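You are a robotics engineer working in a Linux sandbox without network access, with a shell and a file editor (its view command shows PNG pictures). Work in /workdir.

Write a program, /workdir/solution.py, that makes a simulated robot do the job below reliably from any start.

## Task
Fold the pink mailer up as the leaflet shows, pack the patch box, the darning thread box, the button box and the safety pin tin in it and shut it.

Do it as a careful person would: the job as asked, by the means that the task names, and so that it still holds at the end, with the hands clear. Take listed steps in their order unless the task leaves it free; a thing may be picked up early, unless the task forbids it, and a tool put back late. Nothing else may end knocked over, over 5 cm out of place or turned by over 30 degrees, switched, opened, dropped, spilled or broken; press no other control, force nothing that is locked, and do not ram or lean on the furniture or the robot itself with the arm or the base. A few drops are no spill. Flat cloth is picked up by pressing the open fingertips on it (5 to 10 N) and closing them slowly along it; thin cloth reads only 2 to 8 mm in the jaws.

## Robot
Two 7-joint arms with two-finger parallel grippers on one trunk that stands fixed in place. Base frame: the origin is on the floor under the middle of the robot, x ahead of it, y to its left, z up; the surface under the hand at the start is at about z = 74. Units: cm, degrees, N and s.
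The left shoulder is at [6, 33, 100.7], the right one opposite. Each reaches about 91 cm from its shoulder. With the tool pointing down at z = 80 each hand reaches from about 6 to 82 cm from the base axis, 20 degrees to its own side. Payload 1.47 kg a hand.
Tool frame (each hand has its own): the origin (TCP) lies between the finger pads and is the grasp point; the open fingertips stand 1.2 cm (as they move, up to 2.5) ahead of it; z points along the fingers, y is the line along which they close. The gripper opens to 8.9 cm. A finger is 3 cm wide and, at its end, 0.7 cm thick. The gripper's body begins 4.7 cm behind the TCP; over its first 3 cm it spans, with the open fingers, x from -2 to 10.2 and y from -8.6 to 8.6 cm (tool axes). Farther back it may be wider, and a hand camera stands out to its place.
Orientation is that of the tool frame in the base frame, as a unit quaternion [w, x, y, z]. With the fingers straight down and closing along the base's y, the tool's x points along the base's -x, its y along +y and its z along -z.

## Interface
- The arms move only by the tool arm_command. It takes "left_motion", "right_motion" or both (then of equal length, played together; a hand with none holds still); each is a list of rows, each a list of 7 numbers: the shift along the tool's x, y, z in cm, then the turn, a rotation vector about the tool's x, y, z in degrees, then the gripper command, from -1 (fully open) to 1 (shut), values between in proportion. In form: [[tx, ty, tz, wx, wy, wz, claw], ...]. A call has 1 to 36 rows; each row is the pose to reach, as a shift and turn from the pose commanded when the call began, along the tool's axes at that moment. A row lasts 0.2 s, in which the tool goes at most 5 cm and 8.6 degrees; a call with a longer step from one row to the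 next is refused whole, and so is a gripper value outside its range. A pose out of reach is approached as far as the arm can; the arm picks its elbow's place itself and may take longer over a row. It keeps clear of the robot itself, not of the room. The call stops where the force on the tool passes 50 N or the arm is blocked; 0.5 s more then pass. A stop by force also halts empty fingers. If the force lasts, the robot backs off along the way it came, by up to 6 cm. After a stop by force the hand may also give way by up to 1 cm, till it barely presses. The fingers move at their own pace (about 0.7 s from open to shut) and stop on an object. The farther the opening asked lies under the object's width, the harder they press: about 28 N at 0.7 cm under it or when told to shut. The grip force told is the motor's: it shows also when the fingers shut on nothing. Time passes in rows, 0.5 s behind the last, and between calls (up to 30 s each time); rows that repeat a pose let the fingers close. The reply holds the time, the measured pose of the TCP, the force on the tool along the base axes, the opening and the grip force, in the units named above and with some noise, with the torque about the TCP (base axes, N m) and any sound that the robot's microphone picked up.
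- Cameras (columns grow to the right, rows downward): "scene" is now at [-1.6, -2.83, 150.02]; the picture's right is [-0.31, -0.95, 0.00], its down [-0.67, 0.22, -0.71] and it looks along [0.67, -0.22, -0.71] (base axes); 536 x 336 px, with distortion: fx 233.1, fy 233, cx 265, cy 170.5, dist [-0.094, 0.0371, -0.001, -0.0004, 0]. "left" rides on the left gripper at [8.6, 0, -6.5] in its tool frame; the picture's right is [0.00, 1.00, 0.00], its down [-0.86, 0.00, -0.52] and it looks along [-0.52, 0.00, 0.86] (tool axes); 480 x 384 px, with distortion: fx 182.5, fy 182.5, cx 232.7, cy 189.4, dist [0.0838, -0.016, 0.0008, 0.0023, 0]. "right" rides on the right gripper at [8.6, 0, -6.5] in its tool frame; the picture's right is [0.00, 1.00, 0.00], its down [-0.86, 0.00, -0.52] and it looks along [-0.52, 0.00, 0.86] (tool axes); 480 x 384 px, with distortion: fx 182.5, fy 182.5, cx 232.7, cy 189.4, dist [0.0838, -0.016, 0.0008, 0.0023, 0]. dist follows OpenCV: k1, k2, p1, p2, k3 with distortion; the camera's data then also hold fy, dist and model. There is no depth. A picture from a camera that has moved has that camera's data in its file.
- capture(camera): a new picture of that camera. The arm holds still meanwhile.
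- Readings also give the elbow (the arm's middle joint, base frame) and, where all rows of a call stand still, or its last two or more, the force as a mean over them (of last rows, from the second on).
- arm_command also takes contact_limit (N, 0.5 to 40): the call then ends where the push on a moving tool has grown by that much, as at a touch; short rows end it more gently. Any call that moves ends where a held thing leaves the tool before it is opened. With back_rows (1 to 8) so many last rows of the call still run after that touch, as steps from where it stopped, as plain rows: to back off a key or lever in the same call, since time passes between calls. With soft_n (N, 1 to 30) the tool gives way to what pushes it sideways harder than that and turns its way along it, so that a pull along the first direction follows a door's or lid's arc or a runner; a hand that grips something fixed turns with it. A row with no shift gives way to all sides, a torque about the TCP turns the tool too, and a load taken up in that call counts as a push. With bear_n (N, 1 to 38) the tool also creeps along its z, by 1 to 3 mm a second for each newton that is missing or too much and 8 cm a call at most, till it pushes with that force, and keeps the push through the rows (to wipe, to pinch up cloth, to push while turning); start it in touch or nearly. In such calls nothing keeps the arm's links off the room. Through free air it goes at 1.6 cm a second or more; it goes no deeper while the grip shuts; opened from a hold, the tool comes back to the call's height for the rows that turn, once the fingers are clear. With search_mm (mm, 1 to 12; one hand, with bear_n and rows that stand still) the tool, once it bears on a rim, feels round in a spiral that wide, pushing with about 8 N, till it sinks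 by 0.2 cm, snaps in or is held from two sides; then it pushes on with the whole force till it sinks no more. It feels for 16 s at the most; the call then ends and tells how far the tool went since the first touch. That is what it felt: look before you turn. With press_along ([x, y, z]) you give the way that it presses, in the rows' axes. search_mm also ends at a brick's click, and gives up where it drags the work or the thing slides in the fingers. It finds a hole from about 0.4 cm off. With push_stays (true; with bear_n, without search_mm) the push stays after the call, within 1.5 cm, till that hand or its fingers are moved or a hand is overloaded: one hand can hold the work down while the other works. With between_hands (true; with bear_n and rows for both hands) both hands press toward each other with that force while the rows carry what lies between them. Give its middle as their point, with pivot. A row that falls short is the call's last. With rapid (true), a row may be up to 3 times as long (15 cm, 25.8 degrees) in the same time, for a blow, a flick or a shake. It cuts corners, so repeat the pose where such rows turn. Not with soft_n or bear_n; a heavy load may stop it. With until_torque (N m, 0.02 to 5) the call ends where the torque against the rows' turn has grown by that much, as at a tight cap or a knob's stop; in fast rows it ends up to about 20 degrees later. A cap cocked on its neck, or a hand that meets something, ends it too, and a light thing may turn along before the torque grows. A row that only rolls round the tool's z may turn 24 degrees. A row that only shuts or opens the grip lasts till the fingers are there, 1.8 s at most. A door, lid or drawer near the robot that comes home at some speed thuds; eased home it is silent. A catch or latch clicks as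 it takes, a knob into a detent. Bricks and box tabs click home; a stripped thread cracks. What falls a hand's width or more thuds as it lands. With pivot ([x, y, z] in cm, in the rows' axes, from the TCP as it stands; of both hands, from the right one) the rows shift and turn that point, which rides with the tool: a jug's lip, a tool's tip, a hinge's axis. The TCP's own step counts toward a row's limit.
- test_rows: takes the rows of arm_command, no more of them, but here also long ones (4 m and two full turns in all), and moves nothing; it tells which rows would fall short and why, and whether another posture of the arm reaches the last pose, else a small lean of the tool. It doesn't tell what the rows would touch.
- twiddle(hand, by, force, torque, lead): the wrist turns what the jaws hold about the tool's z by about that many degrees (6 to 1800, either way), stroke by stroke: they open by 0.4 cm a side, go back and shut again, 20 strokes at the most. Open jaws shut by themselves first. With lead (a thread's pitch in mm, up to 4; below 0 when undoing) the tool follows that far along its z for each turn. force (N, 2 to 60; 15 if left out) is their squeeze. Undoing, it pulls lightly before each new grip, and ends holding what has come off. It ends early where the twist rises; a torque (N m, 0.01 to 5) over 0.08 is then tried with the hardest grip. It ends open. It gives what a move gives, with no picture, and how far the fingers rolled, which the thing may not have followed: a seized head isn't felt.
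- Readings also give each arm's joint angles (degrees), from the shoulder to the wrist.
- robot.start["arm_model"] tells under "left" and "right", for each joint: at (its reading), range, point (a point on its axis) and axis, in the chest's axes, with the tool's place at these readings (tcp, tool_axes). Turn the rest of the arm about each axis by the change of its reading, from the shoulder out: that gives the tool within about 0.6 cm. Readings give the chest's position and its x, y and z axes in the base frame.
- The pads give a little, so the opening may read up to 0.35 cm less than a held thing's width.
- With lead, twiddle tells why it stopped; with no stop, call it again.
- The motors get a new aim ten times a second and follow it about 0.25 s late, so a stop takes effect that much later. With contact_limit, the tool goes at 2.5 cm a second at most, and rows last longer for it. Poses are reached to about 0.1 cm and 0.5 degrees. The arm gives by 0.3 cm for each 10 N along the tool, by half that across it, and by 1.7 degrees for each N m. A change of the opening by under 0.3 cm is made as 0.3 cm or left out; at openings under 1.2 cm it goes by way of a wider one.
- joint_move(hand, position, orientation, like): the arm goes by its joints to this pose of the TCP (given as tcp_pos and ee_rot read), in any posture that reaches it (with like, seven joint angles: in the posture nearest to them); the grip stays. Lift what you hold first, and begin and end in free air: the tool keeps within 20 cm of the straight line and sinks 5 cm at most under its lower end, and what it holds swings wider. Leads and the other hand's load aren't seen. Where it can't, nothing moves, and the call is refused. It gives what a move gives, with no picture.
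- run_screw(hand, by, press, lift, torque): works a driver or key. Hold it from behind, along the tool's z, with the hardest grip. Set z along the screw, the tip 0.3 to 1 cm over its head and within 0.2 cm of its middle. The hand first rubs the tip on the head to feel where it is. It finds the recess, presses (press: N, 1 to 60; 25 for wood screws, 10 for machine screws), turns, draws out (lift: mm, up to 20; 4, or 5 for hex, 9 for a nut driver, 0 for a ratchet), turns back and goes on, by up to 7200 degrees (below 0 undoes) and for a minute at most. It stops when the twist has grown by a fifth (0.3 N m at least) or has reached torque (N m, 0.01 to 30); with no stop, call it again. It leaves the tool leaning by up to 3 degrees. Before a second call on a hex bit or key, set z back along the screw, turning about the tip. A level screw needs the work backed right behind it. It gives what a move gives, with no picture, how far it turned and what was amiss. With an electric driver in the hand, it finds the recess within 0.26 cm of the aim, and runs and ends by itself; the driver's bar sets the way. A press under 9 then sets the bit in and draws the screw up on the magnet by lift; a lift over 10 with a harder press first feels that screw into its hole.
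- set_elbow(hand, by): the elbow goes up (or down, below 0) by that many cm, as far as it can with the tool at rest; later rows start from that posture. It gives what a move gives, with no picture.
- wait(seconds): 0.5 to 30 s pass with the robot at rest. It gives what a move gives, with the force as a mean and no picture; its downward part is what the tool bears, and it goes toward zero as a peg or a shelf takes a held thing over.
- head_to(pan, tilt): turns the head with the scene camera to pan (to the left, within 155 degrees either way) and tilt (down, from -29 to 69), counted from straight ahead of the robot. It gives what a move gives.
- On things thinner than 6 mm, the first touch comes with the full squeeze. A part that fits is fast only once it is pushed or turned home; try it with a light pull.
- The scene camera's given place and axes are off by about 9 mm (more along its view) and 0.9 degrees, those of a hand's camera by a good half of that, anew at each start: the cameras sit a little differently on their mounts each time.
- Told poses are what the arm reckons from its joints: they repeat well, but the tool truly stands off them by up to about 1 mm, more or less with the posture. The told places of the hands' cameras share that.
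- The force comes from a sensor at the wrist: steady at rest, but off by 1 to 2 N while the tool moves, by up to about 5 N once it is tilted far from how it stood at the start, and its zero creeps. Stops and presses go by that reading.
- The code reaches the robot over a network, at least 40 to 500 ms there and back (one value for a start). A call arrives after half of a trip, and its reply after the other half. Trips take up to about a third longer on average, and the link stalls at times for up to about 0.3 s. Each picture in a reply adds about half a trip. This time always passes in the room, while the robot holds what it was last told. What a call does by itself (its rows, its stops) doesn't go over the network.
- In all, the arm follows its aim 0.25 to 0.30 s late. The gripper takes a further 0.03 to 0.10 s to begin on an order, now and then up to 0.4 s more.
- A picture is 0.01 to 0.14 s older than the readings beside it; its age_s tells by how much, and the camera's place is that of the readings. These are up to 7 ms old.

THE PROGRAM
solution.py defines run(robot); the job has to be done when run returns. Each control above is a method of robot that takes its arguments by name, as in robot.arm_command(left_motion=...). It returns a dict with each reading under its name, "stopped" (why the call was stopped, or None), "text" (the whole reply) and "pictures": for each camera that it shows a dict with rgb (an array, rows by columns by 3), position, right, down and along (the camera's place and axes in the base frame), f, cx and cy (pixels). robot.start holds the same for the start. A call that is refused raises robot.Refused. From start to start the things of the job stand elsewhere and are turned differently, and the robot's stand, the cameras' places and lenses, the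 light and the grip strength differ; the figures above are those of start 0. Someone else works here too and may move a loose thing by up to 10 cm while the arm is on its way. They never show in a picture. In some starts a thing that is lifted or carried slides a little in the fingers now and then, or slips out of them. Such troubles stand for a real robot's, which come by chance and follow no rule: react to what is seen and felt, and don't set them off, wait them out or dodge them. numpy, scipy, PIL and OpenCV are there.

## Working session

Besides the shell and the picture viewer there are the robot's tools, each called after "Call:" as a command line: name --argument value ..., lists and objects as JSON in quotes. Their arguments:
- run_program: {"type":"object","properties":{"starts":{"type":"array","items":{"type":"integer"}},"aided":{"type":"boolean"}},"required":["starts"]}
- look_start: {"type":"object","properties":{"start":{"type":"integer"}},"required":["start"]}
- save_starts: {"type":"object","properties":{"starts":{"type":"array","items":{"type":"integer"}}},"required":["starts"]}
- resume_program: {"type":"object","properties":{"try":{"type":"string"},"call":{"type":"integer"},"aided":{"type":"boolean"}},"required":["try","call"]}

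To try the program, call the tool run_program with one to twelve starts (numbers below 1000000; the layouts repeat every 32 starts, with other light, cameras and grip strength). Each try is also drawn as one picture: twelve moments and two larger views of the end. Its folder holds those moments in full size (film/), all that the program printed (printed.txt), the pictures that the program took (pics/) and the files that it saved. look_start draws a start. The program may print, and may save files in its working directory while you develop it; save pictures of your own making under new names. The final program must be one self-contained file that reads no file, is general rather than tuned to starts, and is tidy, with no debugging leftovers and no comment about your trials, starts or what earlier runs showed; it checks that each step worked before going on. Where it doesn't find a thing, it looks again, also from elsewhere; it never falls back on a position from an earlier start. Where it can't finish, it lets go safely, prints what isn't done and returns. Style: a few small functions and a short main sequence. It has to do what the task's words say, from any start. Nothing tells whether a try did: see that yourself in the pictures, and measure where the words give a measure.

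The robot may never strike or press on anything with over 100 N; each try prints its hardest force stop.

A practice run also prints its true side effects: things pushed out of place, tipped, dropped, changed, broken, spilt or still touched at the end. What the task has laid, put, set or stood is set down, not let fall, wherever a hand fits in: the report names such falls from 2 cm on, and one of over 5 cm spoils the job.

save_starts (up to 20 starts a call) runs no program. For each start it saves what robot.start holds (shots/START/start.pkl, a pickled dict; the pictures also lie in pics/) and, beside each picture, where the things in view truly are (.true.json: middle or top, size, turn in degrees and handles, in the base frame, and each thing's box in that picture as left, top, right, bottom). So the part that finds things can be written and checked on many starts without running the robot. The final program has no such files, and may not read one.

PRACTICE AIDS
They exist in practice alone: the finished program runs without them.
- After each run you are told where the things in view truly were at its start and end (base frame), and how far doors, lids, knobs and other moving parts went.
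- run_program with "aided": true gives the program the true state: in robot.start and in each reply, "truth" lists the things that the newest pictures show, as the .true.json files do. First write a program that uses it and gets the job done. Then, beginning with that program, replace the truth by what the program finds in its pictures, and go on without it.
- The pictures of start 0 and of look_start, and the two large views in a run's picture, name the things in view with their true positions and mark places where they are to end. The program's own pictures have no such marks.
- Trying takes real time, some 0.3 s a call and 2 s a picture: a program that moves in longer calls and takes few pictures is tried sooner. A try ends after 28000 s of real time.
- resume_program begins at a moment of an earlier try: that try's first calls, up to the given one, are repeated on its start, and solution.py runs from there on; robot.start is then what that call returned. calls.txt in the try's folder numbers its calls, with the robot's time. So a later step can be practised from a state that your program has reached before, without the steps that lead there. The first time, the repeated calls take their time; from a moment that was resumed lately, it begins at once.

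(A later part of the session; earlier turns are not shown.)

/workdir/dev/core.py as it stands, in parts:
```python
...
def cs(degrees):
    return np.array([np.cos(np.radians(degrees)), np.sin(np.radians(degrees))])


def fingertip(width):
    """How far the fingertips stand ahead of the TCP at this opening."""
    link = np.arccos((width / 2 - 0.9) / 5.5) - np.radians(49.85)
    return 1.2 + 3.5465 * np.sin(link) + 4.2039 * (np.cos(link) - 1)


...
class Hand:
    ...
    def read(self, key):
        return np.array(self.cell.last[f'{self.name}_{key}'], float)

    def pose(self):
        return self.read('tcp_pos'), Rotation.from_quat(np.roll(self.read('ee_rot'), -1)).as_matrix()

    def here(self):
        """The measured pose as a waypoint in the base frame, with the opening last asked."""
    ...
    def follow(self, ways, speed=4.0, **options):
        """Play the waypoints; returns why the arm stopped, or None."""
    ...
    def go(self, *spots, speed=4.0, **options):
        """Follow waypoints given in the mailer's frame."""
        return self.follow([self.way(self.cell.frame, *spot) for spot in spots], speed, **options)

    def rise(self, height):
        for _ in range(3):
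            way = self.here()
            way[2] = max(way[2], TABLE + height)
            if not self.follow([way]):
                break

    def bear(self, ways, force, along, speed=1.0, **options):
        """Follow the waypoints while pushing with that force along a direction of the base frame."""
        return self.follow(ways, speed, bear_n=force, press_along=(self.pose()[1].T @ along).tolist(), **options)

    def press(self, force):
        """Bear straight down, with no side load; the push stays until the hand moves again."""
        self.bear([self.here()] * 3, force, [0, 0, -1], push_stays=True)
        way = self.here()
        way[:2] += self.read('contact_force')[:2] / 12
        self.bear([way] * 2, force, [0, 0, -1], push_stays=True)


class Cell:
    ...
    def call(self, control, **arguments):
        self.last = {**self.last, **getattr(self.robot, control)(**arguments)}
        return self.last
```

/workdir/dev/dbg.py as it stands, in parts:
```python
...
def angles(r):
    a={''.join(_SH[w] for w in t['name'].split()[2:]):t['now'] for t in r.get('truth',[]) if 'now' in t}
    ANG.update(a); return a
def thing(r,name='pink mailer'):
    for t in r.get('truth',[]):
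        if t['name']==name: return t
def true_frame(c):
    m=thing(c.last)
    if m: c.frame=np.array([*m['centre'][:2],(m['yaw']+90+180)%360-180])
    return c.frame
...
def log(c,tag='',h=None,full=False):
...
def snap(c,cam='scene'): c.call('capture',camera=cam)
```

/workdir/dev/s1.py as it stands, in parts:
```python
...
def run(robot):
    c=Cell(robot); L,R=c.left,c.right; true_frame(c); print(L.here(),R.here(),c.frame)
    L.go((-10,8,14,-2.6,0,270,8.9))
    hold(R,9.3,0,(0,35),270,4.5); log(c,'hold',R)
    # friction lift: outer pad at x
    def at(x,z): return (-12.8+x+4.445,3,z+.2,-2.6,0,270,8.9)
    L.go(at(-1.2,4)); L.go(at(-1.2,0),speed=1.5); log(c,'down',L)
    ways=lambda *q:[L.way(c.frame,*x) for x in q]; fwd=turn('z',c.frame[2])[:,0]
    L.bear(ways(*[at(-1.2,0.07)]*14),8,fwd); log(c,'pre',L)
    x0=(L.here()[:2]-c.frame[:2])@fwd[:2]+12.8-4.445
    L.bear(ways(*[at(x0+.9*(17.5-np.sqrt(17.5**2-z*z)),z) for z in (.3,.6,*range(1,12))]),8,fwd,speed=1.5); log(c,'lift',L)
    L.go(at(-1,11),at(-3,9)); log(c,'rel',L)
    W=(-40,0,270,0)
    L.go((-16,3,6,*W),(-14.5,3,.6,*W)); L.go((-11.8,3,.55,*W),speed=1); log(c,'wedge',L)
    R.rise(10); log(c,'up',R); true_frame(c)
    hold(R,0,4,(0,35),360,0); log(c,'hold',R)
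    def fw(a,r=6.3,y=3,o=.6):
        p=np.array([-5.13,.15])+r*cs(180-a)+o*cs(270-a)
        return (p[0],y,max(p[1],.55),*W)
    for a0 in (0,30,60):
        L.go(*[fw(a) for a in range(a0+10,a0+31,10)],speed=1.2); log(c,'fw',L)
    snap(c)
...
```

Call:
run_program --starts '[19]' --aided true

```text
start 19: the program ran to its end; ended at 61 s after 29 calls; force stops 0; side effects: kit mailer is still touched; picture: runs/031_start19/film.png
truly, at the start (base frame, cm): pink mailer middle [46.8, 5.0, 74.1], turned -90.0 degrees; patch box middle [56.3, 35.4, 74.8], turned 68.0 degrees; pink mailer inside top [47.2, 5.0, 74.3], turned -90.0 degrees; darning thread box middle [42.7, -28.8, 74.8], turned -16.0 degrees; button box middle [43.5, 37.6, 74.8], turned 9.0 degrees; safety pin tin middle [53.8, -26.7, 74.8], turned 160.0 degrees; pink mailer right wall top middle [46.8, -12.4, 74.1], turned to 0.0 degrees (shut 90.0, open 0.0); pink mailer right outer wall middle [46.8, -8.2, 74.1], turned to -0.0 degrees (shut 90.0, open 0.0); pink mailer right inner wall middle [46.8, -16.5, 74.1], turned to 0.0 degrees (shut 90.0, open 0.0); pink mailer right front ear middle [37.9, -6.3, 74.1], turned to -0.0 degrees (shut 90.0, open 0.0); pink mailer right back ear middle [55.7, -6.3, 74.1], turned to 0.0 degrees (shut 90.0, open 0.0); pink mailer front wall middle [37.8, 5.0, 74.1], turned to -0.0 degrees (shut 90.0, open 0.0); pink mailer left inner wall middle [46.8, 26.5, 74.1], turned to 0.0 degrees (shut 90.0, open 0.0); pink mailer left wall top middle [46.8, 22.4, 74.1], turned to 0.0 degrees (shut 90.0, open 0.0); pink mailer left front ear middle [37.9, 16.3, 74.1], turned to -0.0 degrees (shut 90.0, open 0.0); pink mailer back wall middle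 [55.8, 5.0, 74.1], turned to -0.0 degrees (shut 90.0, open 0.0)
truly, at the end (base frame, cm): pink mailer middle [47.1, 4.9, 74.1], turned -92.0 degrees; patch box middle [56.3, 35.4, 74.8], turned 68.0 degrees; pink mailer inside top [47.5, 4.9, 74.3], turned -92.0 degrees; darning thread box middle [42.7, -28.8, 74.8], turned -16.0 degrees; button box middle [43.5, 37.6, 74.8], turned 9.0 degrees; safety pin tin middle [53.8, -26.7, 74.8], turned 160.0 degrees; pink mailer right outer wall middle [46.7, -8.3, 74.2], turned to 0.1 degrees (shut 90.0, open 0.0); pink mailer right back ear middle [55.6, -6.6, 74.2], turned to 0.2 degrees (shut 90.0, open 0.0); pink mailer back wall middle [56.1, 4.6, 74.2], turned to 0.1 degrees (shut 90.0, open 0.0); pink mailer right front ear middle [37.9, -6.1, 74.2], turned to 0.0 degrees (shut 90.0, open 0.0); pink mailer front wall middle [38.2, 5.2, 74.2], turned to 0.0 degrees (shut 90.0, open 0.0); pink mailer right wall top middle [46.6, -12.5, 74.2], turned to -0.0 degrees (shut 90.0, open 0.0); pink mailer right inner wall middle [46.5, -16.5, 74.2], turned to -0.0 degrees (shut 90.0, open 0.0); pink mailer right lid wing middle [64.5, -6.6, 74.2], turned to 0.1 degrees (shut 90.0, open 0.0); pink mailer lid middle [65.0, 4.4, 74.2], turned to -0.1 degrees (shut 90.0, open 0.0); pink mailer left outer wall middle [47.5, 18.1, 74.2], turned to 0.4 degrees (shut 90.0, open 0.0)
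truly, parts that move: pink mailer right wall top turns from 90 (shut) to 0 (open) degrees: 0 at the start, 0 to 0 on the way, -0 at the end; pink mailer right outer wall turns from 90 (shut) to 0 (open) degrees: -0 at the start, -0 to 0.1 on the way, 0.1 at the end; pink mailer right inner wall turns from 90 (shut) to 0 (open) degrees: 0 at the start, 0 to 0 on the way, -0 at the end; pink mailer right front ear turns from 90 (shut) to 0 (open) degrees: -0 at the start, -0 to -0 on the way, 0 at the end; pink mailer right back ear turns from 90 (shut) to 0 (open) degrees: 0 at the start, 0 to 0.2 on the way, 0.2 at the end; pink mailer front wall turns from 90 (shut) to 0 (open) degrees: -0 at the start, -0.4 to -0 on the way, 0 at the end; pink mailer left inner wall turns from 90 (shut) to 0 (open) degrees: 0 at the start, 0 to 0 on the way, 0 at the end; pink mailer left wall top turns from 90 (shut) to 0 (open) degrees: 0 at the start, 0 to 0 on the way, -0 at the end
[ 38.6  25.5 107.1  -0.    0.1 180.    8.9] [  44.6  -12.2  102.    -0.     0.1 -179.9    8.9] [46.8  5.   0. ]
hold  #5 R[9.4 0.1 1.1] F[-0.5  1.3 24.4]  tip-bW0.0
down  #7 L[-9.5  3.   0.3] F[-1.1  0.8  3.6]  tip-base0.2,tip-fW0.2
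pre   #8 L[-8.2  3.   0.2] F[-7.7  0.7  7.1]  tip-base0.2,tip-fW0.0
lift  #9 L[-2.9  3.1 11.2] F[ 0.  -0.1  0.1]  
rel   #10 L[-11.4   3.    9.2] F[ 0.   0.1 -0.1]  
wedge #12 L[-11.9   3.    0.6] F[-0.8  0.7  2.8]  tip-fW0.0
  !13 stopped in row 3 (right hand): the held thing left the tool; the commanded pose is now the measured one
up    #14 R[ 8.7 -0.4 10. ] F[ 0.6 -0.5 -0.1]  
hold  #18 R[ 0.1 -4.   0.4] F[ 4.1  2.6 22.4]  tip-base0.0,finger-base0.4
fw    #19 L[-10.9   3.    2.8] F[0.2 0.2 0.5]  
fw    #20 L[-8.8  3.   5.3] F[0.1 0.2 0. ]  
fw    #21 L[-5.7  3.   6.5] F[ 0.3 -0.1  0.1]  
rel   #23 L[-16.    3.1   7.9] F[0.3 0.1 0.3]  
pre   #24 L[26.   9.9  0.5] F[0.1 0.  0.1]  
wedge #25 L[26.1  5.9  0.7] F[ 0.2 -0.6  1.6]  dM[ 0.2 -0.1 -2. ] tilt0 tip-T0.0
bw    #26 L[23.6  6.2  9.6] F[ 0.2 -0.1  0.1]  dM[ 0.2 -0.1 -2. ] tilt0 
bw    #27 L[17.   6.  17.4] F[ 0.2 -0.3  0. ]  dM[ 0.2 -0.1 -2. ] tilt0 
bw    #28 L[10.5  6.  20.3] F[ 0.  -0.1  0. ]  dM[ 0.2 -0.1 -2. ] tilt0
```

```bash
cd /workdir; cat runs/031_start19/calls.txt | cut -c1-260 | head -12; cat > dev/t.py <<'EOF'
def run(robot):
    c=Cell(robot); L,R=c.left,c.right; true_frame(c); np.set_printoptions(precision=2)
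    fwd=np.array([1.,0,0])
    def st(t):
        A=angles(c.last); p,a=L.pose(); w=L.read('width'); tip=p+a@[0,w/2,fingertip(w)]-[*c.frame[:2],74]
        print(t,tip,L.read('contact_force'),w,A.get('fW'),A.get('bW'),thing(c.last)['centre'],L.here()[3:6])
    st('0')
    for i in range(6):
        c.call('arm_command',left_motion=[[*(L.pose()[1].T@[0,0,.15]),0,0,0,-1]]*2); st('up')
EOF
cat dev/core.py dev/dbg.py dev/t.py > solution.py
```

```text
1 3.5 s arm_command
2 7.1 s arm_command
3 9.1 s arm_command
4 11.2 s arm_command
5 12.6 s arm_command
6 14.3 s arm_command
7 15.9 s arm_command
8 19.7 s arm_command
9 23.3 s arm_command
10 25.1 s arm_command
11 27.6 s arm_command
12 29.2 s arm_command
```

Call:
resume_program --try "031_start19" --call 8 --aided true

```text
start 19: the program ran to its end; ended at 27 s after 6 calls; force stops 0; side effects: kit mailer front is still touched; kit mailer back is still touched; picture: runs/032_start19/film.png
truly, at the start (base frame, cm): pink mailer middle [46.8, 5.0, 74.1], turned -90.0 degrees; patch box middle [56.3, 35.4, 74.8], turned 68.0 degrees; pink mailer inside top [47.2, 5.0, 74.3], turned -90.0 degrees; darning thread box middle [42.7, -28.8, 74.8], turned -16.0 degrees; button box middle [43.5, 37.6, 74.8], turned 9.0 degrees; safety pin tin middle [53.8, -26.7, 74.8], turned 160.0 degrees; pink mailer right wall top middle [46.8, -12.4, 74.1], turned to 0.0 degrees (shut 90.0, open 0.0); pink mailer right outer wall middle [46.8, -8.2, 74.1], turned to -0.0 degrees (shut 90.0, open 0.0); pink mailer right inner wall middle [46.8, -16.5, 74.1], turned to 0.0 degrees (shut 90.0, open 0.0); pink mailer right front ear middle [37.9, -6.3, 74.1], turned to -0.0 degrees (shut 90.0, open 0.0); pink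 mailer right back ear middle [55.7, -6.3, 74.1], turned to 0.0 degrees (shut 90.0, open 0.0); pink mailer front wall middle [37.8, 5.0, 74.1], turned to -0.0 degrees (shut 90.0, open 0.0); pink mailer left inner wall middle [46.8, 26.5, 74.1], turned to 0.0 degrees (shut 90.0, open 0.0); pink mailer left wall top middle [46.8, 22.4, 74.1], turned to 0.0 degrees (shut 90.0, open 0.0); pink mailer left front ear middle [37.9, 16.3, 74.1], turned to -0.0 degrees (shut 90.0, open 0.0); pink mailer back wall middle [55.8, 5.0, 74.1], turned to -0.0 degrees (shut 90.0, open 0.0)
truly, at the end (base frame, cm): pink mailer middle [46.9, 5.1, 74.3], turned -90.0 degrees; patch box middle [56.3, 35.4, 74.8], turned 68.0 degrees; pink mailer inside top [47.3, 5.1, 74.4], turned -90.0 degrees; darning thread box middle [42.7, -28.8, 74.8], turned -16.0 degrees; button box middle [43.5, 37.6, 74.8], turned 9.0 degrees; safety pin tin middle [53.8, -26.7, 74.8], turned 160.0 degrees; pink mailer back wall middle [55.9, 5.0, 74.1], turned to 1.6 degrees (shut 90.0, open 0.0); pink mailer front wall middle [37.9, 5.1, 74.6], turned to 0.8 degrees (shut 90.0, open 0.0); pink mailer left front ear middle [38.1, 16.4, 74.6], turned to 0.0 degrees (shut 90.0, open 0.0); pink mailer lid middle [64.8, 5.0, 74.1], turned to 0.0 degrees (shut 90.0, open 0.0); pink mailer right back ear middle [55.7, -6.2, 74.2], turned to 0.1 degrees (shut 90.0, open 0.0); pink mailer right lid wing middle [64.6, -6.0, 74.2], turned to 0.1 degrees (shut 90.0, open 0.0); pink mailer left back ear middle [55.8, 16.3, 74.2], turned to 0.1 degrees (shut 90.0, open 0.0); pink mailer left outer wall middle [46.9, 18.3, 74.3], turned to 0.0 degrees (shut 90.0, open 0.0); pink mailer right front ear middle [38.0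, -6.2, 74.6], turned to 0.0 degrees (shut 90.0, open 0.0); pink mailer right outer wall middle [46.9, -8.1, 74.3], turned to 0.0 degrees (shut 90.0, open 0.0)
truly, parts that move: pink mailer right wall top turns from 90 (shut) to 0 (open) degrees: 0 at the start, 0 to 0 on the way, 0 at the end; pink mailer right outer wall turns from 90 (shut) to 0 (open) degrees: -0 at the start, -0 to -0 on the way, 0 at the end; pink mailer right inner wall turns from 90 (shut) to 0 (open) degrees: 0 at the start, 0 to 0 on the way, 0 at the end; pink mailer right front ear turns from 90 (shut) to 0 (open) degrees: -0 at the start, -0 to -0 on the way, 0 at the end; pink mailer right back ear turns from 90 (shut) to 0 (open) degrees: 0 at the start, 0 to 0.1 on the way, 0.1 at the end; pink mailer front wall turns from 90 (shut) to 0 (open) degrees: -0 at the start, -0 to 0.8 on the way, 0.8 at the end; pink mailer left inner wall turns from 90 (shut) to 0 (open) degrees: 0 at the start, 0 to 0 on the way, 0 at the end; pink mailer left wall top turns from 90 (shut) to 0 (open) degrees: 0 at the start, 0 to 0 on the way, 0 at the end
0 [-12.81   2.88   0.07] [-7.7  0.7  7.1] 8.93 -0.0 0.0 [46.9, 5.1, 74.1] [ -2.11   0.   269.84]
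up [-12.81   2.89   0.07] [-6.6 -0.7  2.6] 8.93 -0.0 0.0 [46.9, 5.1, 74.2] [ -2.43   0.   269.84]
up [-12.77   2.9    0.11] [-6.  -1.3  0.4] 8.89 -0.0 0.1 [46.9, 5.1, 74.2] [ -2.51  -0.08 269.84]
up [-12.76   2.91   0.25] [-5.7 -1.3  0.1] 8.89 -0.0 0.5 [46.9, 5.1, 74.2] [ -2.59   0.   269.92]
up [-12.77   2.93   0.38] [-5.5 -1.2  0. ] 8.89 0.3 0.8 [46.9, 5.1, 74.2] [ -2.59   0.   269.92]
up [-12.76   2.94   0.54] [-5.5 -1.2 -0.1] 8.89 0.6 1.2 [46.9, 5.1, 74.3] [ -2.59   0.   269.92]
up [-12.76   2.93   0.65] [-5.6 -0.8  0.1] 8.89 0.8 1.6 [46.9, 5.1, 74.3] [ -2.59   0.   269.92]
```

```bash
cd /workdir; python3 - <<'EOF'
s=open('dev/s1.py').read()
a=s.index("    L.bear(ways(*[at(x0"); b=s.index("    L.go(at(-1,11)")
s=s[:a]+"""    L.go(*[at(x0+.15*min(z,1)+.9*(17.5-np.sqrt(17.5**2-z*z)),z) for z in (.2,.4,.7,*range(1,12))],speed=1.5); log(c,'lift',L)
"""+s[b:]
open('dev/s1.py','w').write(s)
a=s.index("    L.go((-10,8,14"); b=s.index("    # friction")
s=s[:a]+s[b:]
a=s.index("    L.go(at(-1.2,4))"); b=s.index("    ways=")
s=s[:a]+s[b:]
s=s.replace("    L.bear(ways(*[at(-1.2,0.07)]*14),8,fwd); log(c,'pre',L)\n","")
open('dev/t.py','w').write(s)
EOF
cat dev/core.py dev/dbg.py dev/t.py > solution.py
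```

```text
(no output)
```

Call:
resume_program --try "031_start19" --call 8 --aided true

```text
start 19: the program ran to its end; ended at 61 s after 20 calls; force stops 0; side effects: kit mailer is still touched; picture: runs/033_start19/film.png
truly, at the start (base frame, cm): pink mailer middle [46.8, 5.0, 74.1], turned -90.0 degrees; patch box middle [56.3, 35.4, 74.8], turned 68.0 degrees; pink mailer inside top [47.2, 5.0, 74.3], turned -90.0 degrees; darning thread box middle [42.7, -28.8, 74.8], turned -16.0 degrees; button box middle [43.5, 37.6, 74.8], turned 9.0 degrees; safety pin tin middle [53.8, -26.7, 74.8], turned 160.0 degrees; pink mailer right wall top middle [46.8, -12.4, 74.1], turned to 0.0 degrees (shut 90.0, open 0.0); pink mailer right outer wall middle [46.8, -8.2, 74.1], turned to -0.0 degrees (shut 90.0, open 0.0); pink mailer right inner wall middle [46.8, -16.5, 74.1], turned to 0.0 degrees (shut 90.0, open 0.0); pink mailer right front ear middle [37.9, -6.3, 74.1], turned to -0.0 degrees (shut 90.0, open 0.0); pink mailer right back ear middle [55.7, -6.3, 74.1], turned to 0.0 degrees (shut 90.0, open 0.0); pink mailer front wall middle [37.8, 5.0, 74.1], turned to -0.0 degrees (shut 90.0, open 0.0); pink mailer left inner wall middle [46.8, 26.5, 74.1], turned to 0.0 degrees (shut 90.0, open 0.0); pink mailer left wall top middle [46.8, 22.4, 74.1], turned to 0.0 degrees (shut 90.0, open 0.0); pink mailer left front ear middle [37.9, 16.3, 74.1], turned to -0.0 degrees (shut 90.0, open 0.0); pink mailer back wall middle [55.8, 5.0, 74.1], turned to -0.0 degrees (shut 90.0, open 0.0)
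truly, at the end (base frame, cm): pink mailer middle [47.5, 4.6, 74.1], turned -96.0 degrees; patch box middle [56.3, 35.4, 74.8], turned 68.0 degrees; pink mailer inside top [47.9, 4.6, 74.3], turned -96.0 degrees; darning thread box middle [42.7, -28.8, 74.8], turned -16.0 degrees; button box middle [43.5, 37.6, 74.8], turned 9.0 degrees; pink mailer right outer wall middle [46.1, -8.5, 74.2], turned to 0.1 degrees (shut 90.0, open 0.0); pink mailer back wall middle [56.5, 3.6, 74.4], turned to 3.6 degrees (shut 90.0, open 0.0); pink mailer right back ear middle [55.1, -7.6, 74.4], turned to 0.2 degrees (shut 90.0, open 0.0); pink mailer front wall middle [38.6, 5.6, 74.2], turned to 0.1 degrees (shut 90.0, open 0.0); pink mailer right front ear middle [37.5, -5.7, 74.2], turned to 0.1 degrees (shut 90.0, open 0.0); pink mailer right wall top middle [45.7, -12.7, 74.2], turned to -0.1 degrees (shut 90.0, open 0.0); pink mailer right inner wall middle [45.2, -16.7, 74.2], turned to -0.0 degrees (shut 90.0, open 0.0); pink mailer right lid wing middle [63.9, -8.3, 74.8], turned to 0.1 degrees (shut 90.0, open 0.0); pink mailer lid middle [65.2, 2.7, 74.8], turned to -1.7 degrees (shut 90.0, open 0.0); pink mailer left outer wall middle [48.9, 17.7, 74.2], turned to 0.2 degrees (shut 90.0, open 0.0); pink mailer left back ear middle [57.5, 14.9, 74.4], turned to 0.1 degrees (shut 90.0, open 0.0)
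truly, parts that move: pink mailer right wall top turns from 90 (shut) to 0 (open) degrees: 0 at the start, -0.1 to 0 on the way, -0.1 at the end; pink mailer right outer wall turns from 90 (shut) to 0 (open) degrees: -0 at the start, -0 to 0.2 on the way, 0.1 at the end; pink mailer right inner wall turns from 90 (shut) to 0 (open) degrees: 0 at the start, 0 to 0 on the way, -0 at the end; pink mailer right front ear turns from 90 (shut) to 0 (open) degrees: -0 at the start, -0 to 0.1 on the way, 0.1 at the end; pink mailer right back ear turns from 90 (shut) to 0 (open) degrees: 0 at the start, 0 to 0.2 on the way, 0.2 at the end; pink mailer front wall turns from 90 (shut) to 0 (open) degrees: -0 at the start, -1.2 to 0.1 on the way, 0.1 at the end; pink mailer left inner wall turns from 90 (shut) to 0 (open) degrees: 0 at the start, 0 to 0 on the way, 0 at the end; pink mailer left wall top turns from 90 (shut) to 0 (open) degrees: 0 at the start, 0 to 0 on the way, -0 at the end
[ 38.6   8.   74.2  -2.1   0.  269.8   8.9] [  56.2    5.    75.1   -0.8  -36.  -270.1    4.7] [46.9  5.1  0. ]
lift  #1 L[-4.4  3.1 11.2] F[-0.2 -0.1  0.1] bW=2 dM[0.1 0.  0. ] tilt2 
rel   #2 L[-11.4   3.    9.2] F[0.  0.2 0.1]  dM[0.1 0.  0. ] tilt2 
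wedge #4 L[-11.7   2.9   0.6] F[0.7 0.2 1.2] bW=0 dM[0.2 0.  0. ] tilt1 tip-fW0.1
up    #5 R[ 8.8 -0.4  8. ] F[ 0.8  0.1 -0.3] bW=3 dM[ 0.  -0.1 -1. ] tilt0 
hold  #9 R[ 0.1 -3.9  0.4] F[ 3.8  2.7 22.2]  tip-base0.0,finger-base0.4
fw    #10 L[-10.9   3.    2.8] F[0.2 0.1 0. ]  
fw    #11 L[-8.8  3.1  5.3] F[ 0.5 -0.1  0.3]  
fw    #12 L[-5.7  3.   6.5] F[0.1 0.1 0.1]  
rel   #14 L[-16.    3.1   7.9] F[0.2 0.4 0.5]  
pre   #15 L[26.   9.9  0.6] F[-0.   0.2  0.1]  
wedge #16 L[26.1  6.5  0.6] F[2.6 4.3 0.2] T=-3 bW=5 l=-2 dM[ 0.3 -0.2 -3. ] tilt0 tip-T0.0,finger-T0.0
bw    #17 L[23.6  5.5  9.6] F[0.2 0.  0.4] T=0 bW=4 dM[ 0.6 -0.4 -5. ] tilt0 
bw    #18 L[16.9  6.  17.3] F[0.5 0.1 0.1]  dM[ 0.6 -0.4 -5. ] tilt0 
bw    #19 L[10.5  6.  20.3] F[ 0.5 -0.4  0.1]  dM[ 0.6 -0.4 -5. ] tilt0
```

```bash
cd /workdir; cat > dev/t.py <<'EOF'
def run(robot):
    c=Cell(robot); L,R=c.left,c.right; true_frame(c); np.set_printoptions(precision=2)
    def st(t):
        A=angles(c.last); p,a=L.pose(); w=L.read('width'); tip=p+a@[0,w/2,fingertip(w)]-[*c.frame[:2],74]
        f,k=np.radians([A['fW'],A['bW']]); e=np.array([5.16-10.3*np.cos(k)-7.67*np.cos(k+f),10.3*np.sin(k)+7.67*np.sin(k+f)])
        print(t,tip,L.read('contact_force'),A.get('fW'),A.get('bW'),e,R.read('contact_force'))
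    st('0'); A=L.pose()[1].T; p0=np.zeros(3)
    P=lambda z:np.array([.15*min(z,1)+.9*(17.5-np.sqrt(17.5**2-z*z)),0,z])
    for Z in ((.2,.4,.7,1),(2,3),(4,5),(6,7),(8,9),(10,11)):
        c.call('arm_command',left_motion=[[*(A@(P(z)-p0)),0,0,0,-1] for z in Z]); p0=P(Z[-1]); st('up')
EOF
cat dev/core.py dev/dbg.py dev/t.py > solution.py
```

```text
(no output)
```

Call:
resume_program --try "031_start19" --call 8 --aided true

```text
start 19: the program ran to its end; ended at 27 s after 6 calls; force stops 0; side effects: kit mailer back is still touched; picture: runs/034_start19/film.png
truly, at the start (base frame, cm): pink mailer middle [46.8, 5.0, 74.1], turned -90.0 degrees; patch box middle [56.3, 35.4, 74.8], turned 68.0 degrees; pink mailer inside top [47.2, 5.0, 74.3], turned -90.0 degrees; darning thread box middle [42.7, -28.8, 74.8], turned -16.0 degrees; button box middle [43.5, 37.6, 74.8], turned 9.0 degrees; safety pin tin middle [53.8, -26.7, 74.8], turned 160.0 degrees; pink mailer right wall top middle [46.8, -12.4, 74.1], turned to 0.0 degrees (shut 90.0, open 0.0); pink mailer right outer wall middle [46.8, -8.2, 74.1], turned to -0.0 degrees (shut 90.0, open 0.0); pink mailer right inner wall middle [46.8, -16.5, 74.1], turned to 0.0 degrees (shut 90.0, open 0.0); pink mailer right front ear middle [37.9, -6.3, 74.1], turned to -0.0 degrees (shut 90.0, open 0.0); pink mailer right back ear middle [55.7, -6.3, 74.1], turned to 0.0 degrees (shut 90.0, open 0.0); pink mailer front wall middle [37.8, 5.0, 74.1], turned to -0.0 degrees (shut 90.0, open 0.0); pink mailer left inner wall middle [46.8, 26.5, 74.1], turned to 0.0 degrees (shut 90.0, open 0.0); pink mailer left wall top middle [46.8, 22.4, 74.1], turned to 0.0 degrees (shut 90.0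, open 0.0); pink mailer left front ear middle [37.9, 16.3, 74.1], turned to -0.0 degrees (shut 90.0, open 0.0); pink mailer back wall middle [55.8, 5.0, 74.1], turned to -0.0 degrees (shut 90.0, open 0.0)
truly, at the end (base frame, cm): pink mailer middle [47.0, 5.1, 74.4], turned -90.0 degrees; patch box middle [56.3, 35.4, 74.8], turned 68.0 degrees; pink mailer inside top [47.4, 5.1, 74.5], turned -90.0 degrees; darning thread box middle [42.7, -28.8, 74.8], turned -16.0 degrees; button box middle [43.5, 37.6, 74.8], turned 9.0 degrees; safety pin tin middle [53.8, -26.7, 74.8], turned 160.0 degrees; pink mailer back wall middle [56.0, 5.0, 74.1], turned to 2.9 degrees (shut 90.0, open 0.0); pink mailer lid middle [64.8, 5.0, 74.2], turned to 0.1 degrees (shut 90.0, open 0.0); pink mailer right back ear middle [55.8, -6.2, 74.2], turned to 0.1 degrees (shut 90.0, open 0.0); pink mailer front wall middle [38.0, 5.1, 74.9], turned to -0.3 degrees (shut 90.0, open 0.0); pink mailer right lid wing middle [64.6, -6.0, 74.2], turned to 0.1 degrees (shut 90.0, open 0.0); pink mailer left back ear middle [55.8, 16.3, 74.2], turned to 0.1 degrees (shut 90.0, open 0.0); pink mailer left front ear middle [38.2, 16.4, 74.8], turned to 0.0 degrees (shut 90.0, open 0.0); pink mailer right outer wall middle [46.9, -8.1, 74.4], turned to 0.3 degrees (shut 90.0, open 0.0); pink mailer left lid wing middle [64.7, 16.0, 74.2], turned to 0.0 degrees (shut 90.0, open 0.0); pink mailer left outer wall middle [47.0, 18.3, 74.4], turned to 0.2 degrees (shut 90.0, open 0.0)
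truly, parts that move: pink mailer right wall top turns from 90 (shut) to 0 (open) degrees: 0 at the start, 0 to 0 on the way, 0 at the end; pink mailer right outer wall turns from 90 (shut) to 0 (open) degrees: -0 at the start, -0 to 2.9 on the way, 0.3 at the end; pink mailer right inner wall turns from 90 (shut) to 0 (open) degrees: 0 at the start, 0 to 0 on the way, 0 at the end; pink mailer right front ear turns from 90 (shut) to 0 (open) degrees: -0 at the start, -0 to -0 on the way, 0 at the end; pink mailer right back ear turns from 90 (shut) to 0 (open) degrees: 0 at the start, 0 to 0.1 on the way, 0.1 at the end; pink mailer front wall turns from 90 (shut) to 0 (open) degrees: -0 at the start, -0.3 to 8.8 on the way, -0.3 at the end; pink mailer left inner wall turns from 90 (shut) to 0 (open) degrees: 0 at the start, 0 to 0 on the way, 0 at the end; pink mailer left wall top turns from 90 (shut) to 0 (open) degrees: 0 at the start, 0 to 0 on the way, 0 at the end
0 [-12.81   2.88   0.07] [-7.7  0.7  7.1] -0.0 0.0 [-12.81   0.  ] [-0.2  1.5 24.2]
up [-12.74   2.95   0.79] [-7.4 -1.   0. ] 0.9 1.8 [-12.8    0.68] [ 0.   1.6 24.1]
up [-12.52   2.96   2.77] [-7.4  1.2  0.3] 4.5 6.7 [-12.59   2.69] [ 0.2  1.6 23.8]
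up [-12.03   2.95   4.87] [-6.3  1.   0.5] 7.6 12.2 [-12.12   4.77] [ 0.5  1.7 23.7]
up [-11.33   2.97   6.82] [-5.1  1.   0.3] 8.7 18.3 [-11.45   6.72] [ 0.5  1.7 23.7]
up [-10.33   2.94   8.9 ] [-4.2 -0.6  0.6] 8.8 25.6 [-10.46   8.78] [ 0.6  1.8 23.9]
up [-8.87  2.91 10.93] [-0.3  0.3  0.1] -0.3 2.9 [-12.79   0.87] [ 0.7  1.8 23.8]
```

```bash
cd /workdir; python3 - <<'EOF'
s=open('dev/s1.py').read()
s=s.replace("""at(x0+.15*min(z,1)+.9*(17.5-np.sqrt(17.5**2-z*z)),z) for z in (.2,.4,.7,*range(1,12))]""","""at(x0+.15*min(z,1)+.03*z+(17.8-np.sqrt(17.8**2-z*z)),z) for z in (.2,.4,.7,*range(1,13))]""")
s=s.replace("L.go(at(-1,11),at(-3,9))","L.go(at(3,6),at(-1,6),speed=2)")
s=s.replace("L.go((-16,3,6,*W),(-14.5,3,.6,*W)); L.go((-11.8,3,.55,*W),speed=1)","L.go((-16,3,6,*W),(-14.5,3,.7,*W),(-11.8,3,.7,*W))")
open('dev/s1.py','w').write(s)
a=s.index("    L.go((-10,8,14"); b=s.index("    # friction")
s=s[:a]+s[b:]
a=s.index("    L.go(at(-1.2,4))"); b=s.index("    ways=")
s=s[:a]+s[b:]
s=s.replace("    L.bear(ways(*[at(-1.2,0.07)]*14),8,fwd); log(c,'pre',L)\n","")
s=s.replace("L.go(at(3,6),at(-1,6),speed=2)","L.go(*[at(x0+(17.8-np.sqrt(17.8**2-z*z)),z) for z in (10,8,6,4)],at(-2,4),speed=2)")
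open('dev/t.py','w').write(s)
EOF
cat dev/core.py dev/dbg.py dev/t.py > solution.py
```

```text
(no output)
```

Call:
resume_program --try "031_start19" --call 8 --aided true

```text
start 19: the program ran to its end; ended at 61 s after 19 calls; force stops 0; side effects: kit mailer is still touched; kit mailer flap is still touched; kit mailer right dust is still touched; picture: runs/035_start19/film.png
truly, at the start (base frame, cm): pink mailer middle [46.8, 5.0, 74.1], turned -90.0 degrees; patch box middle [56.3, 35.4, 74.8], turned 68.0 degrees; pink mailer inside top [47.2, 5.0, 74.3], turned -90.0 degrees; darning thread box middle [42.7, -28.8, 74.8], turned -16.0 degrees; button box middle [43.5, 37.6, 74.8], turned 9.0 degrees; safety pin tin middle [53.8, -26.7, 74.8], turned 160.0 degrees; pink mailer right wall top middle [46.8, -12.4, 74.1], turned to 0.0 degrees (shut 90.0, open 0.0); pink mailer right outer wall middle [46.8, -8.2, 74.1], turned to -0.0 degrees (shut 90.0, open 0.0); pink mailer right inner wall middle [46.8, -16.5, 74.1], turned to 0.0 degrees (shut 90.0, open 0.0); pink mailer right front ear middle [37.9, -6.3, 74.1], turned to -0.0 degrees (shut 90.0, open 0.0); pink mailer right back ear middle [55.7, -6.3, 74.1], turned to 0.0 degrees (shut 90.0, open 0.0); pink mailer front wall middle [37.8, 5.0, 74.1], turned to -0.0 degrees (shut 90.0, open 0.0); pink mailer left inner wall middle [46.8, 26.5, 74.1], turned to 0.0 degrees (shut 90.0, open 0.0); pink mailer left wall top middle [46.8, 22.4, 74.1], turned to 0.0 degrees (shut 90.0, open 0.0); pink mailer left front ear middle [37.9, 16.3, 74.1], turned to -0.0 degrees (shut 90.0, open 0.0); pink mailer back wall middle [55.8, 5.0, 74.1], turned to -0.0 degrees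 (shut 90.0, open 0.0)
truly, at the end (base frame, cm): pink mailer middle [47.2, 4.9, 74.1], turned -91.0 degrees; patch box middle [56.3, 35.4, 74.8], turned 68.0 degrees; pink mailer inside top [47.6, 4.9, 74.3], turned -91.0 degrees; darning thread box middle [42.7, -28.8, 74.8], turned -16.0 degrees; button box middle [43.5, 37.6, 74.8], turned 9.0 degrees; pink mailer right outer wall middle [47.0, -8.3, 74.2], turned to 0.3 degrees (shut 90.0, open 0.0); pink mailer tuck flap middle [55.9, 4.7, 93.2], turned to 9.9 degrees (shut 90.0, open 0.0); pink mailer back wall middle [54.9, 4.7, 77.0], turned to 48.2 degrees (shut 90.0, open 0.0); pink mailer right back ear middle [54.6, -6.6, 76.9], turned to 0.1 degrees (shut 90.0, open 0.0); pink mailer front wall middle [39.2, 5.0, 76.7], turned to 41.9 degrees (shut 90.0, open 0.0); pink mailer right front ear middle [39.1, -6.3, 76.6], turned to 0.0 degrees (shut 90.0, open 0.0); pink mailer left lid wing middle [57.3, 15.7, 84.7], turned to 0.0 degrees (shut 90.0, open 0.0); pink mailer right wall top middle [46.9, -12.5, 74.2], turned to -0.0 degrees (shut 90.0, open 0.0); pink mailer lid middle [57.1, 4.7, 84.9], turned to 46.2 degrees (shut 90.0, open 0.0); pink mailer right lid wing middle [58.5, -5.9, 84.9], turned to -33.8 degrees (shut 90.0, open 0.0); pink mailer right inner wall middle [46.8, -16.6, 74.2], turned to -0.0 degrees (shut 90.0, open 0.0)
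truly, parts that move: pink mailer right wall top turns from 90 (shut) to 0 (open) degrees: 0 at the start, 0 to 0 on the way, -0 at the end; pink mailer right outer wall turns from 90 (shut) to 0 (open) degrees: -0 at the start, -0 to 3.1 on the way, 0.3 at the end; pink mailer right inner wall turns from 90 (shut) to 0 (open) degrees: 0 at the start, 0 to 0 on the way, -0 at the end; pink mailer right front ear turns from 90 (shut) to 0 (open) degrees: -0 at the start, -0 to -0 on the way, 0 at the end; pink mailer right back ear turns from 90 (shut) to 0 (open) degrees: 0 at the start, 0 to 0.1 on the way, 0.1 at the end; pink mailer front wall turns from 90 (shut) to 0 (open) degrees: -0 at the start, -0 to 85.2 on the way, 41.9 at the end; pink mailer left inner wall turns from 90 (shut) to 0 (open) degrees: 0 at the start, 0 to 0 on the way, -0 at the end; pink mailer left wall top turns from 90 (shut) to 0 (open) degrees: 0 at the start, -0.1 to 0 on the way, -0.1 at the end
[ 38.6   8.   74.2  -2.1   0.  269.8   8.9] [  56.2    5.    75.1   -0.8  -36.  -270.1    4.7] [46.9  5.1  0. ]
lift  #1 L[-3.3  3.  12.3] F[-9.4  2.2  6.7] LoW=3 RoW=3 bW=36 fW=14 dM[1.1 0.  0. ] tilt37 
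rel   #2 L[-9.8  3.   3.9] F[0.  0.2 0.3] bW=11 fW=1 dM[0.2 0.  0. ] tilt11 
wedge #3 L[-11.8   3.1   0.7] F[0.1 0.2 0.1]  dM[0.2 0.  0. ] tilt11 tip-fW0.0
up    #4 R[ 8.8 -0.4  8. ] F[ 0.5 -0.1 -0.2] LoW=1 RoW=1 dM[ 0.  -0.3  0. ] tilt11 
hold  #8 R[ 0.3 -3.9  0.4] F[ 1.7  2.  22.4] fW=21 dM[ 0.4  0.1 -2. ] tilt0 tip-base0.0,finger-base0.4
fw    #9 L[-10.9   2.9   2.8] F[-1.5  0.1 -2.2] fW=38 dM[ 0.4  0.1 -2. ] tilt0 tip-fW0.4,finger-fW0.0
fw    #10 L[-8.8  3.1  5.3] F[-1.4 -0.8 -1.7] fW=62 dM[ 0.4  0.1 -2. ] tilt0 tip-fW0.0,finger-fW0.0
fw    #11 L[-5.7  2.9  6.6] F[-2.7  0.1  0.9] fW=85 dM[ 0.4  0.1 -2. ] tilt0 tip-fW0.0,finger-fW0.1
rel   #13 L[-16.   3.   8.] F[0.3 0.3 0.5] fW=42 dM[ 0.4  0.1 -1. ] tilt0 
pre   #14 L[26.  10.   0.4] F[0.  0.  0.3]  dM[ 0.4  0.1 -1. ] tilt0 finger-table0.4
wedge #15 L[26.   6.   0.6] F[0.  0.1 0. ]  dM[ 0.4  0.1 -1. ] tilt0 finger-T0.0
bw    #16 L[23.8  6.1  9.7] F[1.4 1.2 0. ] bW=32 l=7 dM[ 0.4  0.1 -2. ] tilt0 finger-T0.0
bw    #17 L[16.9  6.  17.3] F[ 1.9 -0.1  0.3] RlG=-8 T=4 bW=54 l=14 dM[ 0.4  0.  -2. ] tilt0 finger-T0.3
bw    #18 L[10.5  6.  20.3] F[ 3.8 -0.1 -0.7] RlG=-34 T=10 bW=48 l=46 dM[ 0.3  0.1 -1. ] tilt0 tip-T0.3
```

```bash
cd /workdir; cat > dev/steps.py <<'EOF'


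FRONT, BACK, SIDE, RIM = 5.13, 5.16, 9.32, 7.85
HOLD = (0, 35, 270)


def pin(hand, x, y):
    """Hold the flat card down with open fingers."""
    hand.go((x, y, 10, *HOLD, 4.5))
    hand.go((x, y, 3, *HOLD, 4.5), (x, y, 1.7, *HOLD, 4.5), speed=2.5)
    hand.press(25)


def lift_edge(hand, edge, inward, length, grip, height):
    """Raise a flat edge by the friction of one pad and lay it back, so that it stays a little up."""
    inward = np.array(inward)

    def spot(advance, z):
        return (*(edge + inward * (advance + 4.445)), z + 0.2, *(-2.6 * inward), grip, 8.9)

    def arc(z):
        return length - np.sqrt(length ** 2 - z ** 2)

    frame = hand.cell.frame
    along = (hand.way(frame, *spot(1, 0)) - hand.way(frame, *spot(0, 0)))[:3]
    for _ in range(3):
        hand.go(spot(-1.2, 9))
        hand.go(spot(-1.2, 2), spot(-1.2, 0), speed=1.5)
        hand.bear([hand.way(frame, *spot(-1.2, 0.07))] * 14, 8, along)
        start = (hand.here() - hand.way(frame, *spot(0, 0)))[:3] @ along
        log(hand.cell, 'pre', hand)
        hand.go(*[spot(start + 0.15 * min(z, 1) + 0.01 * z + arc(z), z) for z in (0.2, 0.4, 0.7, *range(1, height + 1))])
        held = hand.read('contact_force') @ along < -2
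        log(hand.cell, 'lift', hand)
        hand.go(*[spot(start + arc(z), z) for z in range(height, 3, -2)], spot(-2, 4), speed=2)
        if held:
            return


def front_spot(angle):
    x, z = np.array([-FRONT, 0.15]) + 6.3 * cs(180 - angle) + 0.6 * cs(270 - angle)
    return (x, 3, max(z, 0.7), -40, 0, 270, 0)


def back_spot(angle):
    x, z = np.array([BACK, 0.15]) + 21 * cs(angle) + (0.3 + 1.5 * cs(angle)[1]) * cs(angle - 90)
    return (x, 6, max(z, 0.7), 0, 45, 360, 0)


def raise_walls(c):
    L, R = c.left, c.right
    L.go((-10, 8, 14, -2.6, 0, 270, 8.9))
    pin(R, 9.3, 0)
    lift_edge(L, (-12.8, 3), (1, 0), 17.8, 270, 12)
    L.go((-16, 3, 6, -40, 0, 270, 0), (-14.5, 3, 0.7, -40, 0, 270, 0), front_spot(0))
    R.rise(10)
    pin(R, 2, 4); log(c, 'pin', R)
    L.go(*[front_spot(a) for a in range(10, 81, 10)], speed=1.5); log(c, 'fw', L)
    L.go(front_spot(50), (-15, 3, 7, -40, 0, 270, 0), (-12, 8, 18, 0, 0, 300, 0))
    R.rise(12); true_frame(c)
    pin(R, 0, 21.3); log(c, 'pin', R)
    L.go((10, 18, 18, 0, 45, 360, 0), (26, 12, 8, 0, 45, 360, 0), (26, 10, 0.7, 0, 45, 360, 0), back_spot(0))
    for a0, a1 in ((10, 41), (50, 91), (100, 131), (140, 151)):
        L.go(*[back_spot(a) for a in range(a0, a1, 5)], speed=2); log(c, 'bw', L)
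    c.call('wait', seconds=5)
    L.go(*[back_spot(a) for a in range(140, 69, -10)], (14, 20, 22, 0, 45, 360, 0)); log(c, 'rel', L)
    L.go((-14, 18, 18, 0, 0, 300, 0), (-15, 3, 9, -40, 0, 270, 0), (-14, 3, 3, -40, 0, 270, 0), front_spot(20))
    for a0, a1 in ((30, 101), (110, 131), (135, 146)):
        L.go(*[front_spot(a) for a in range(a0, a1, 5)], speed=1.5); log(c, 'fw', L)
    c.call('wait', seconds=5)
    L.go(*[front_spot(a) for a in range(130, 59, -10)], (-12, 6, 12, -40, 0, 270, 0), (-12, 20, 16, 0, 20, 200, 0)); log(c, 'rel', L, True)
    R.rise(14)


def pinch_front(hand):
    """Hold the box by its front wall, upright and down on the table."""
    hand.go((-FRONT - 0.5, 5.5, 14, *HOLD, 6))
    hand.go((-FRONT - 0.5, 5.5, 4.8, *HOLD, 6), (-FRONT, 5.5, 4.8, *HOLD, 3), speed=2)
    hand.go(*[(-FRONT, 5.5, 4.8, *HOLD, w) for w in (2, 1.5, 1, 0.5, 0, 0, 0)])
    hand.press(15)


def let_go(hand):
    way = hand.here()
    way[2] += 0.1
    way[6] = 5
    way[:3] += hand.pose()[1][:, 2] * (fingertip(5) - fingertip(0))
    hand.follow([way] * 3)
    hand.rise(16)


def fold_ear(hand, end):
    pose = (-8 * (end > 0), 45, 180, 0)
    path = []
    for angle in range(-12, 76, 12):
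        x, y = np.array([FRONT, 9.0]) + 3.6 * cs(90 + angle) + 0.15 * cs(angle)
        path.append((x + 1.5, y + 0.46))
    path += [(1.7, 9.6), (1.6, 7.5), (1.6, 6.1)]
    spots = [(end * x, y, 1.1, *pose) for x, y in path]
    hand.go((end * 8, 19, 6, *pose), spots[0])
    for part in (spots[1:4], spots[4:8], spots[8:9], spots[9:]):
        hand.go(*part, speed=1); log(hand.cell, 'ear', hand)
    hand.cell.call('wait', seconds=3)
    hand.go((end * 1.6, 12, 1.5, *pose), (end * 1.6, 18, 5, *pose), speed=2); log(hand.cell, 'rel', hand)
EOF
cat > dev/t.py <<'EOF'
def run(robot):
    c=Cell(robot); L,R=c.left,c.right; true_frame(c)
    raise_walls(c); true_frame(c)
    pinch_front(R); log(c,'pinch',R,True); snap(c)
    fold_ear(L,-1); fold_ear(L,1); snap(c)
EOF
cat > mk.sh <<'EOF'
cat dev/core.py dev/dbg.py dev/steps.py dev/t.py > solution.py; python3 -m py_compile solution.py
EOF
sh mk.sh
```

```text
(no output)
```

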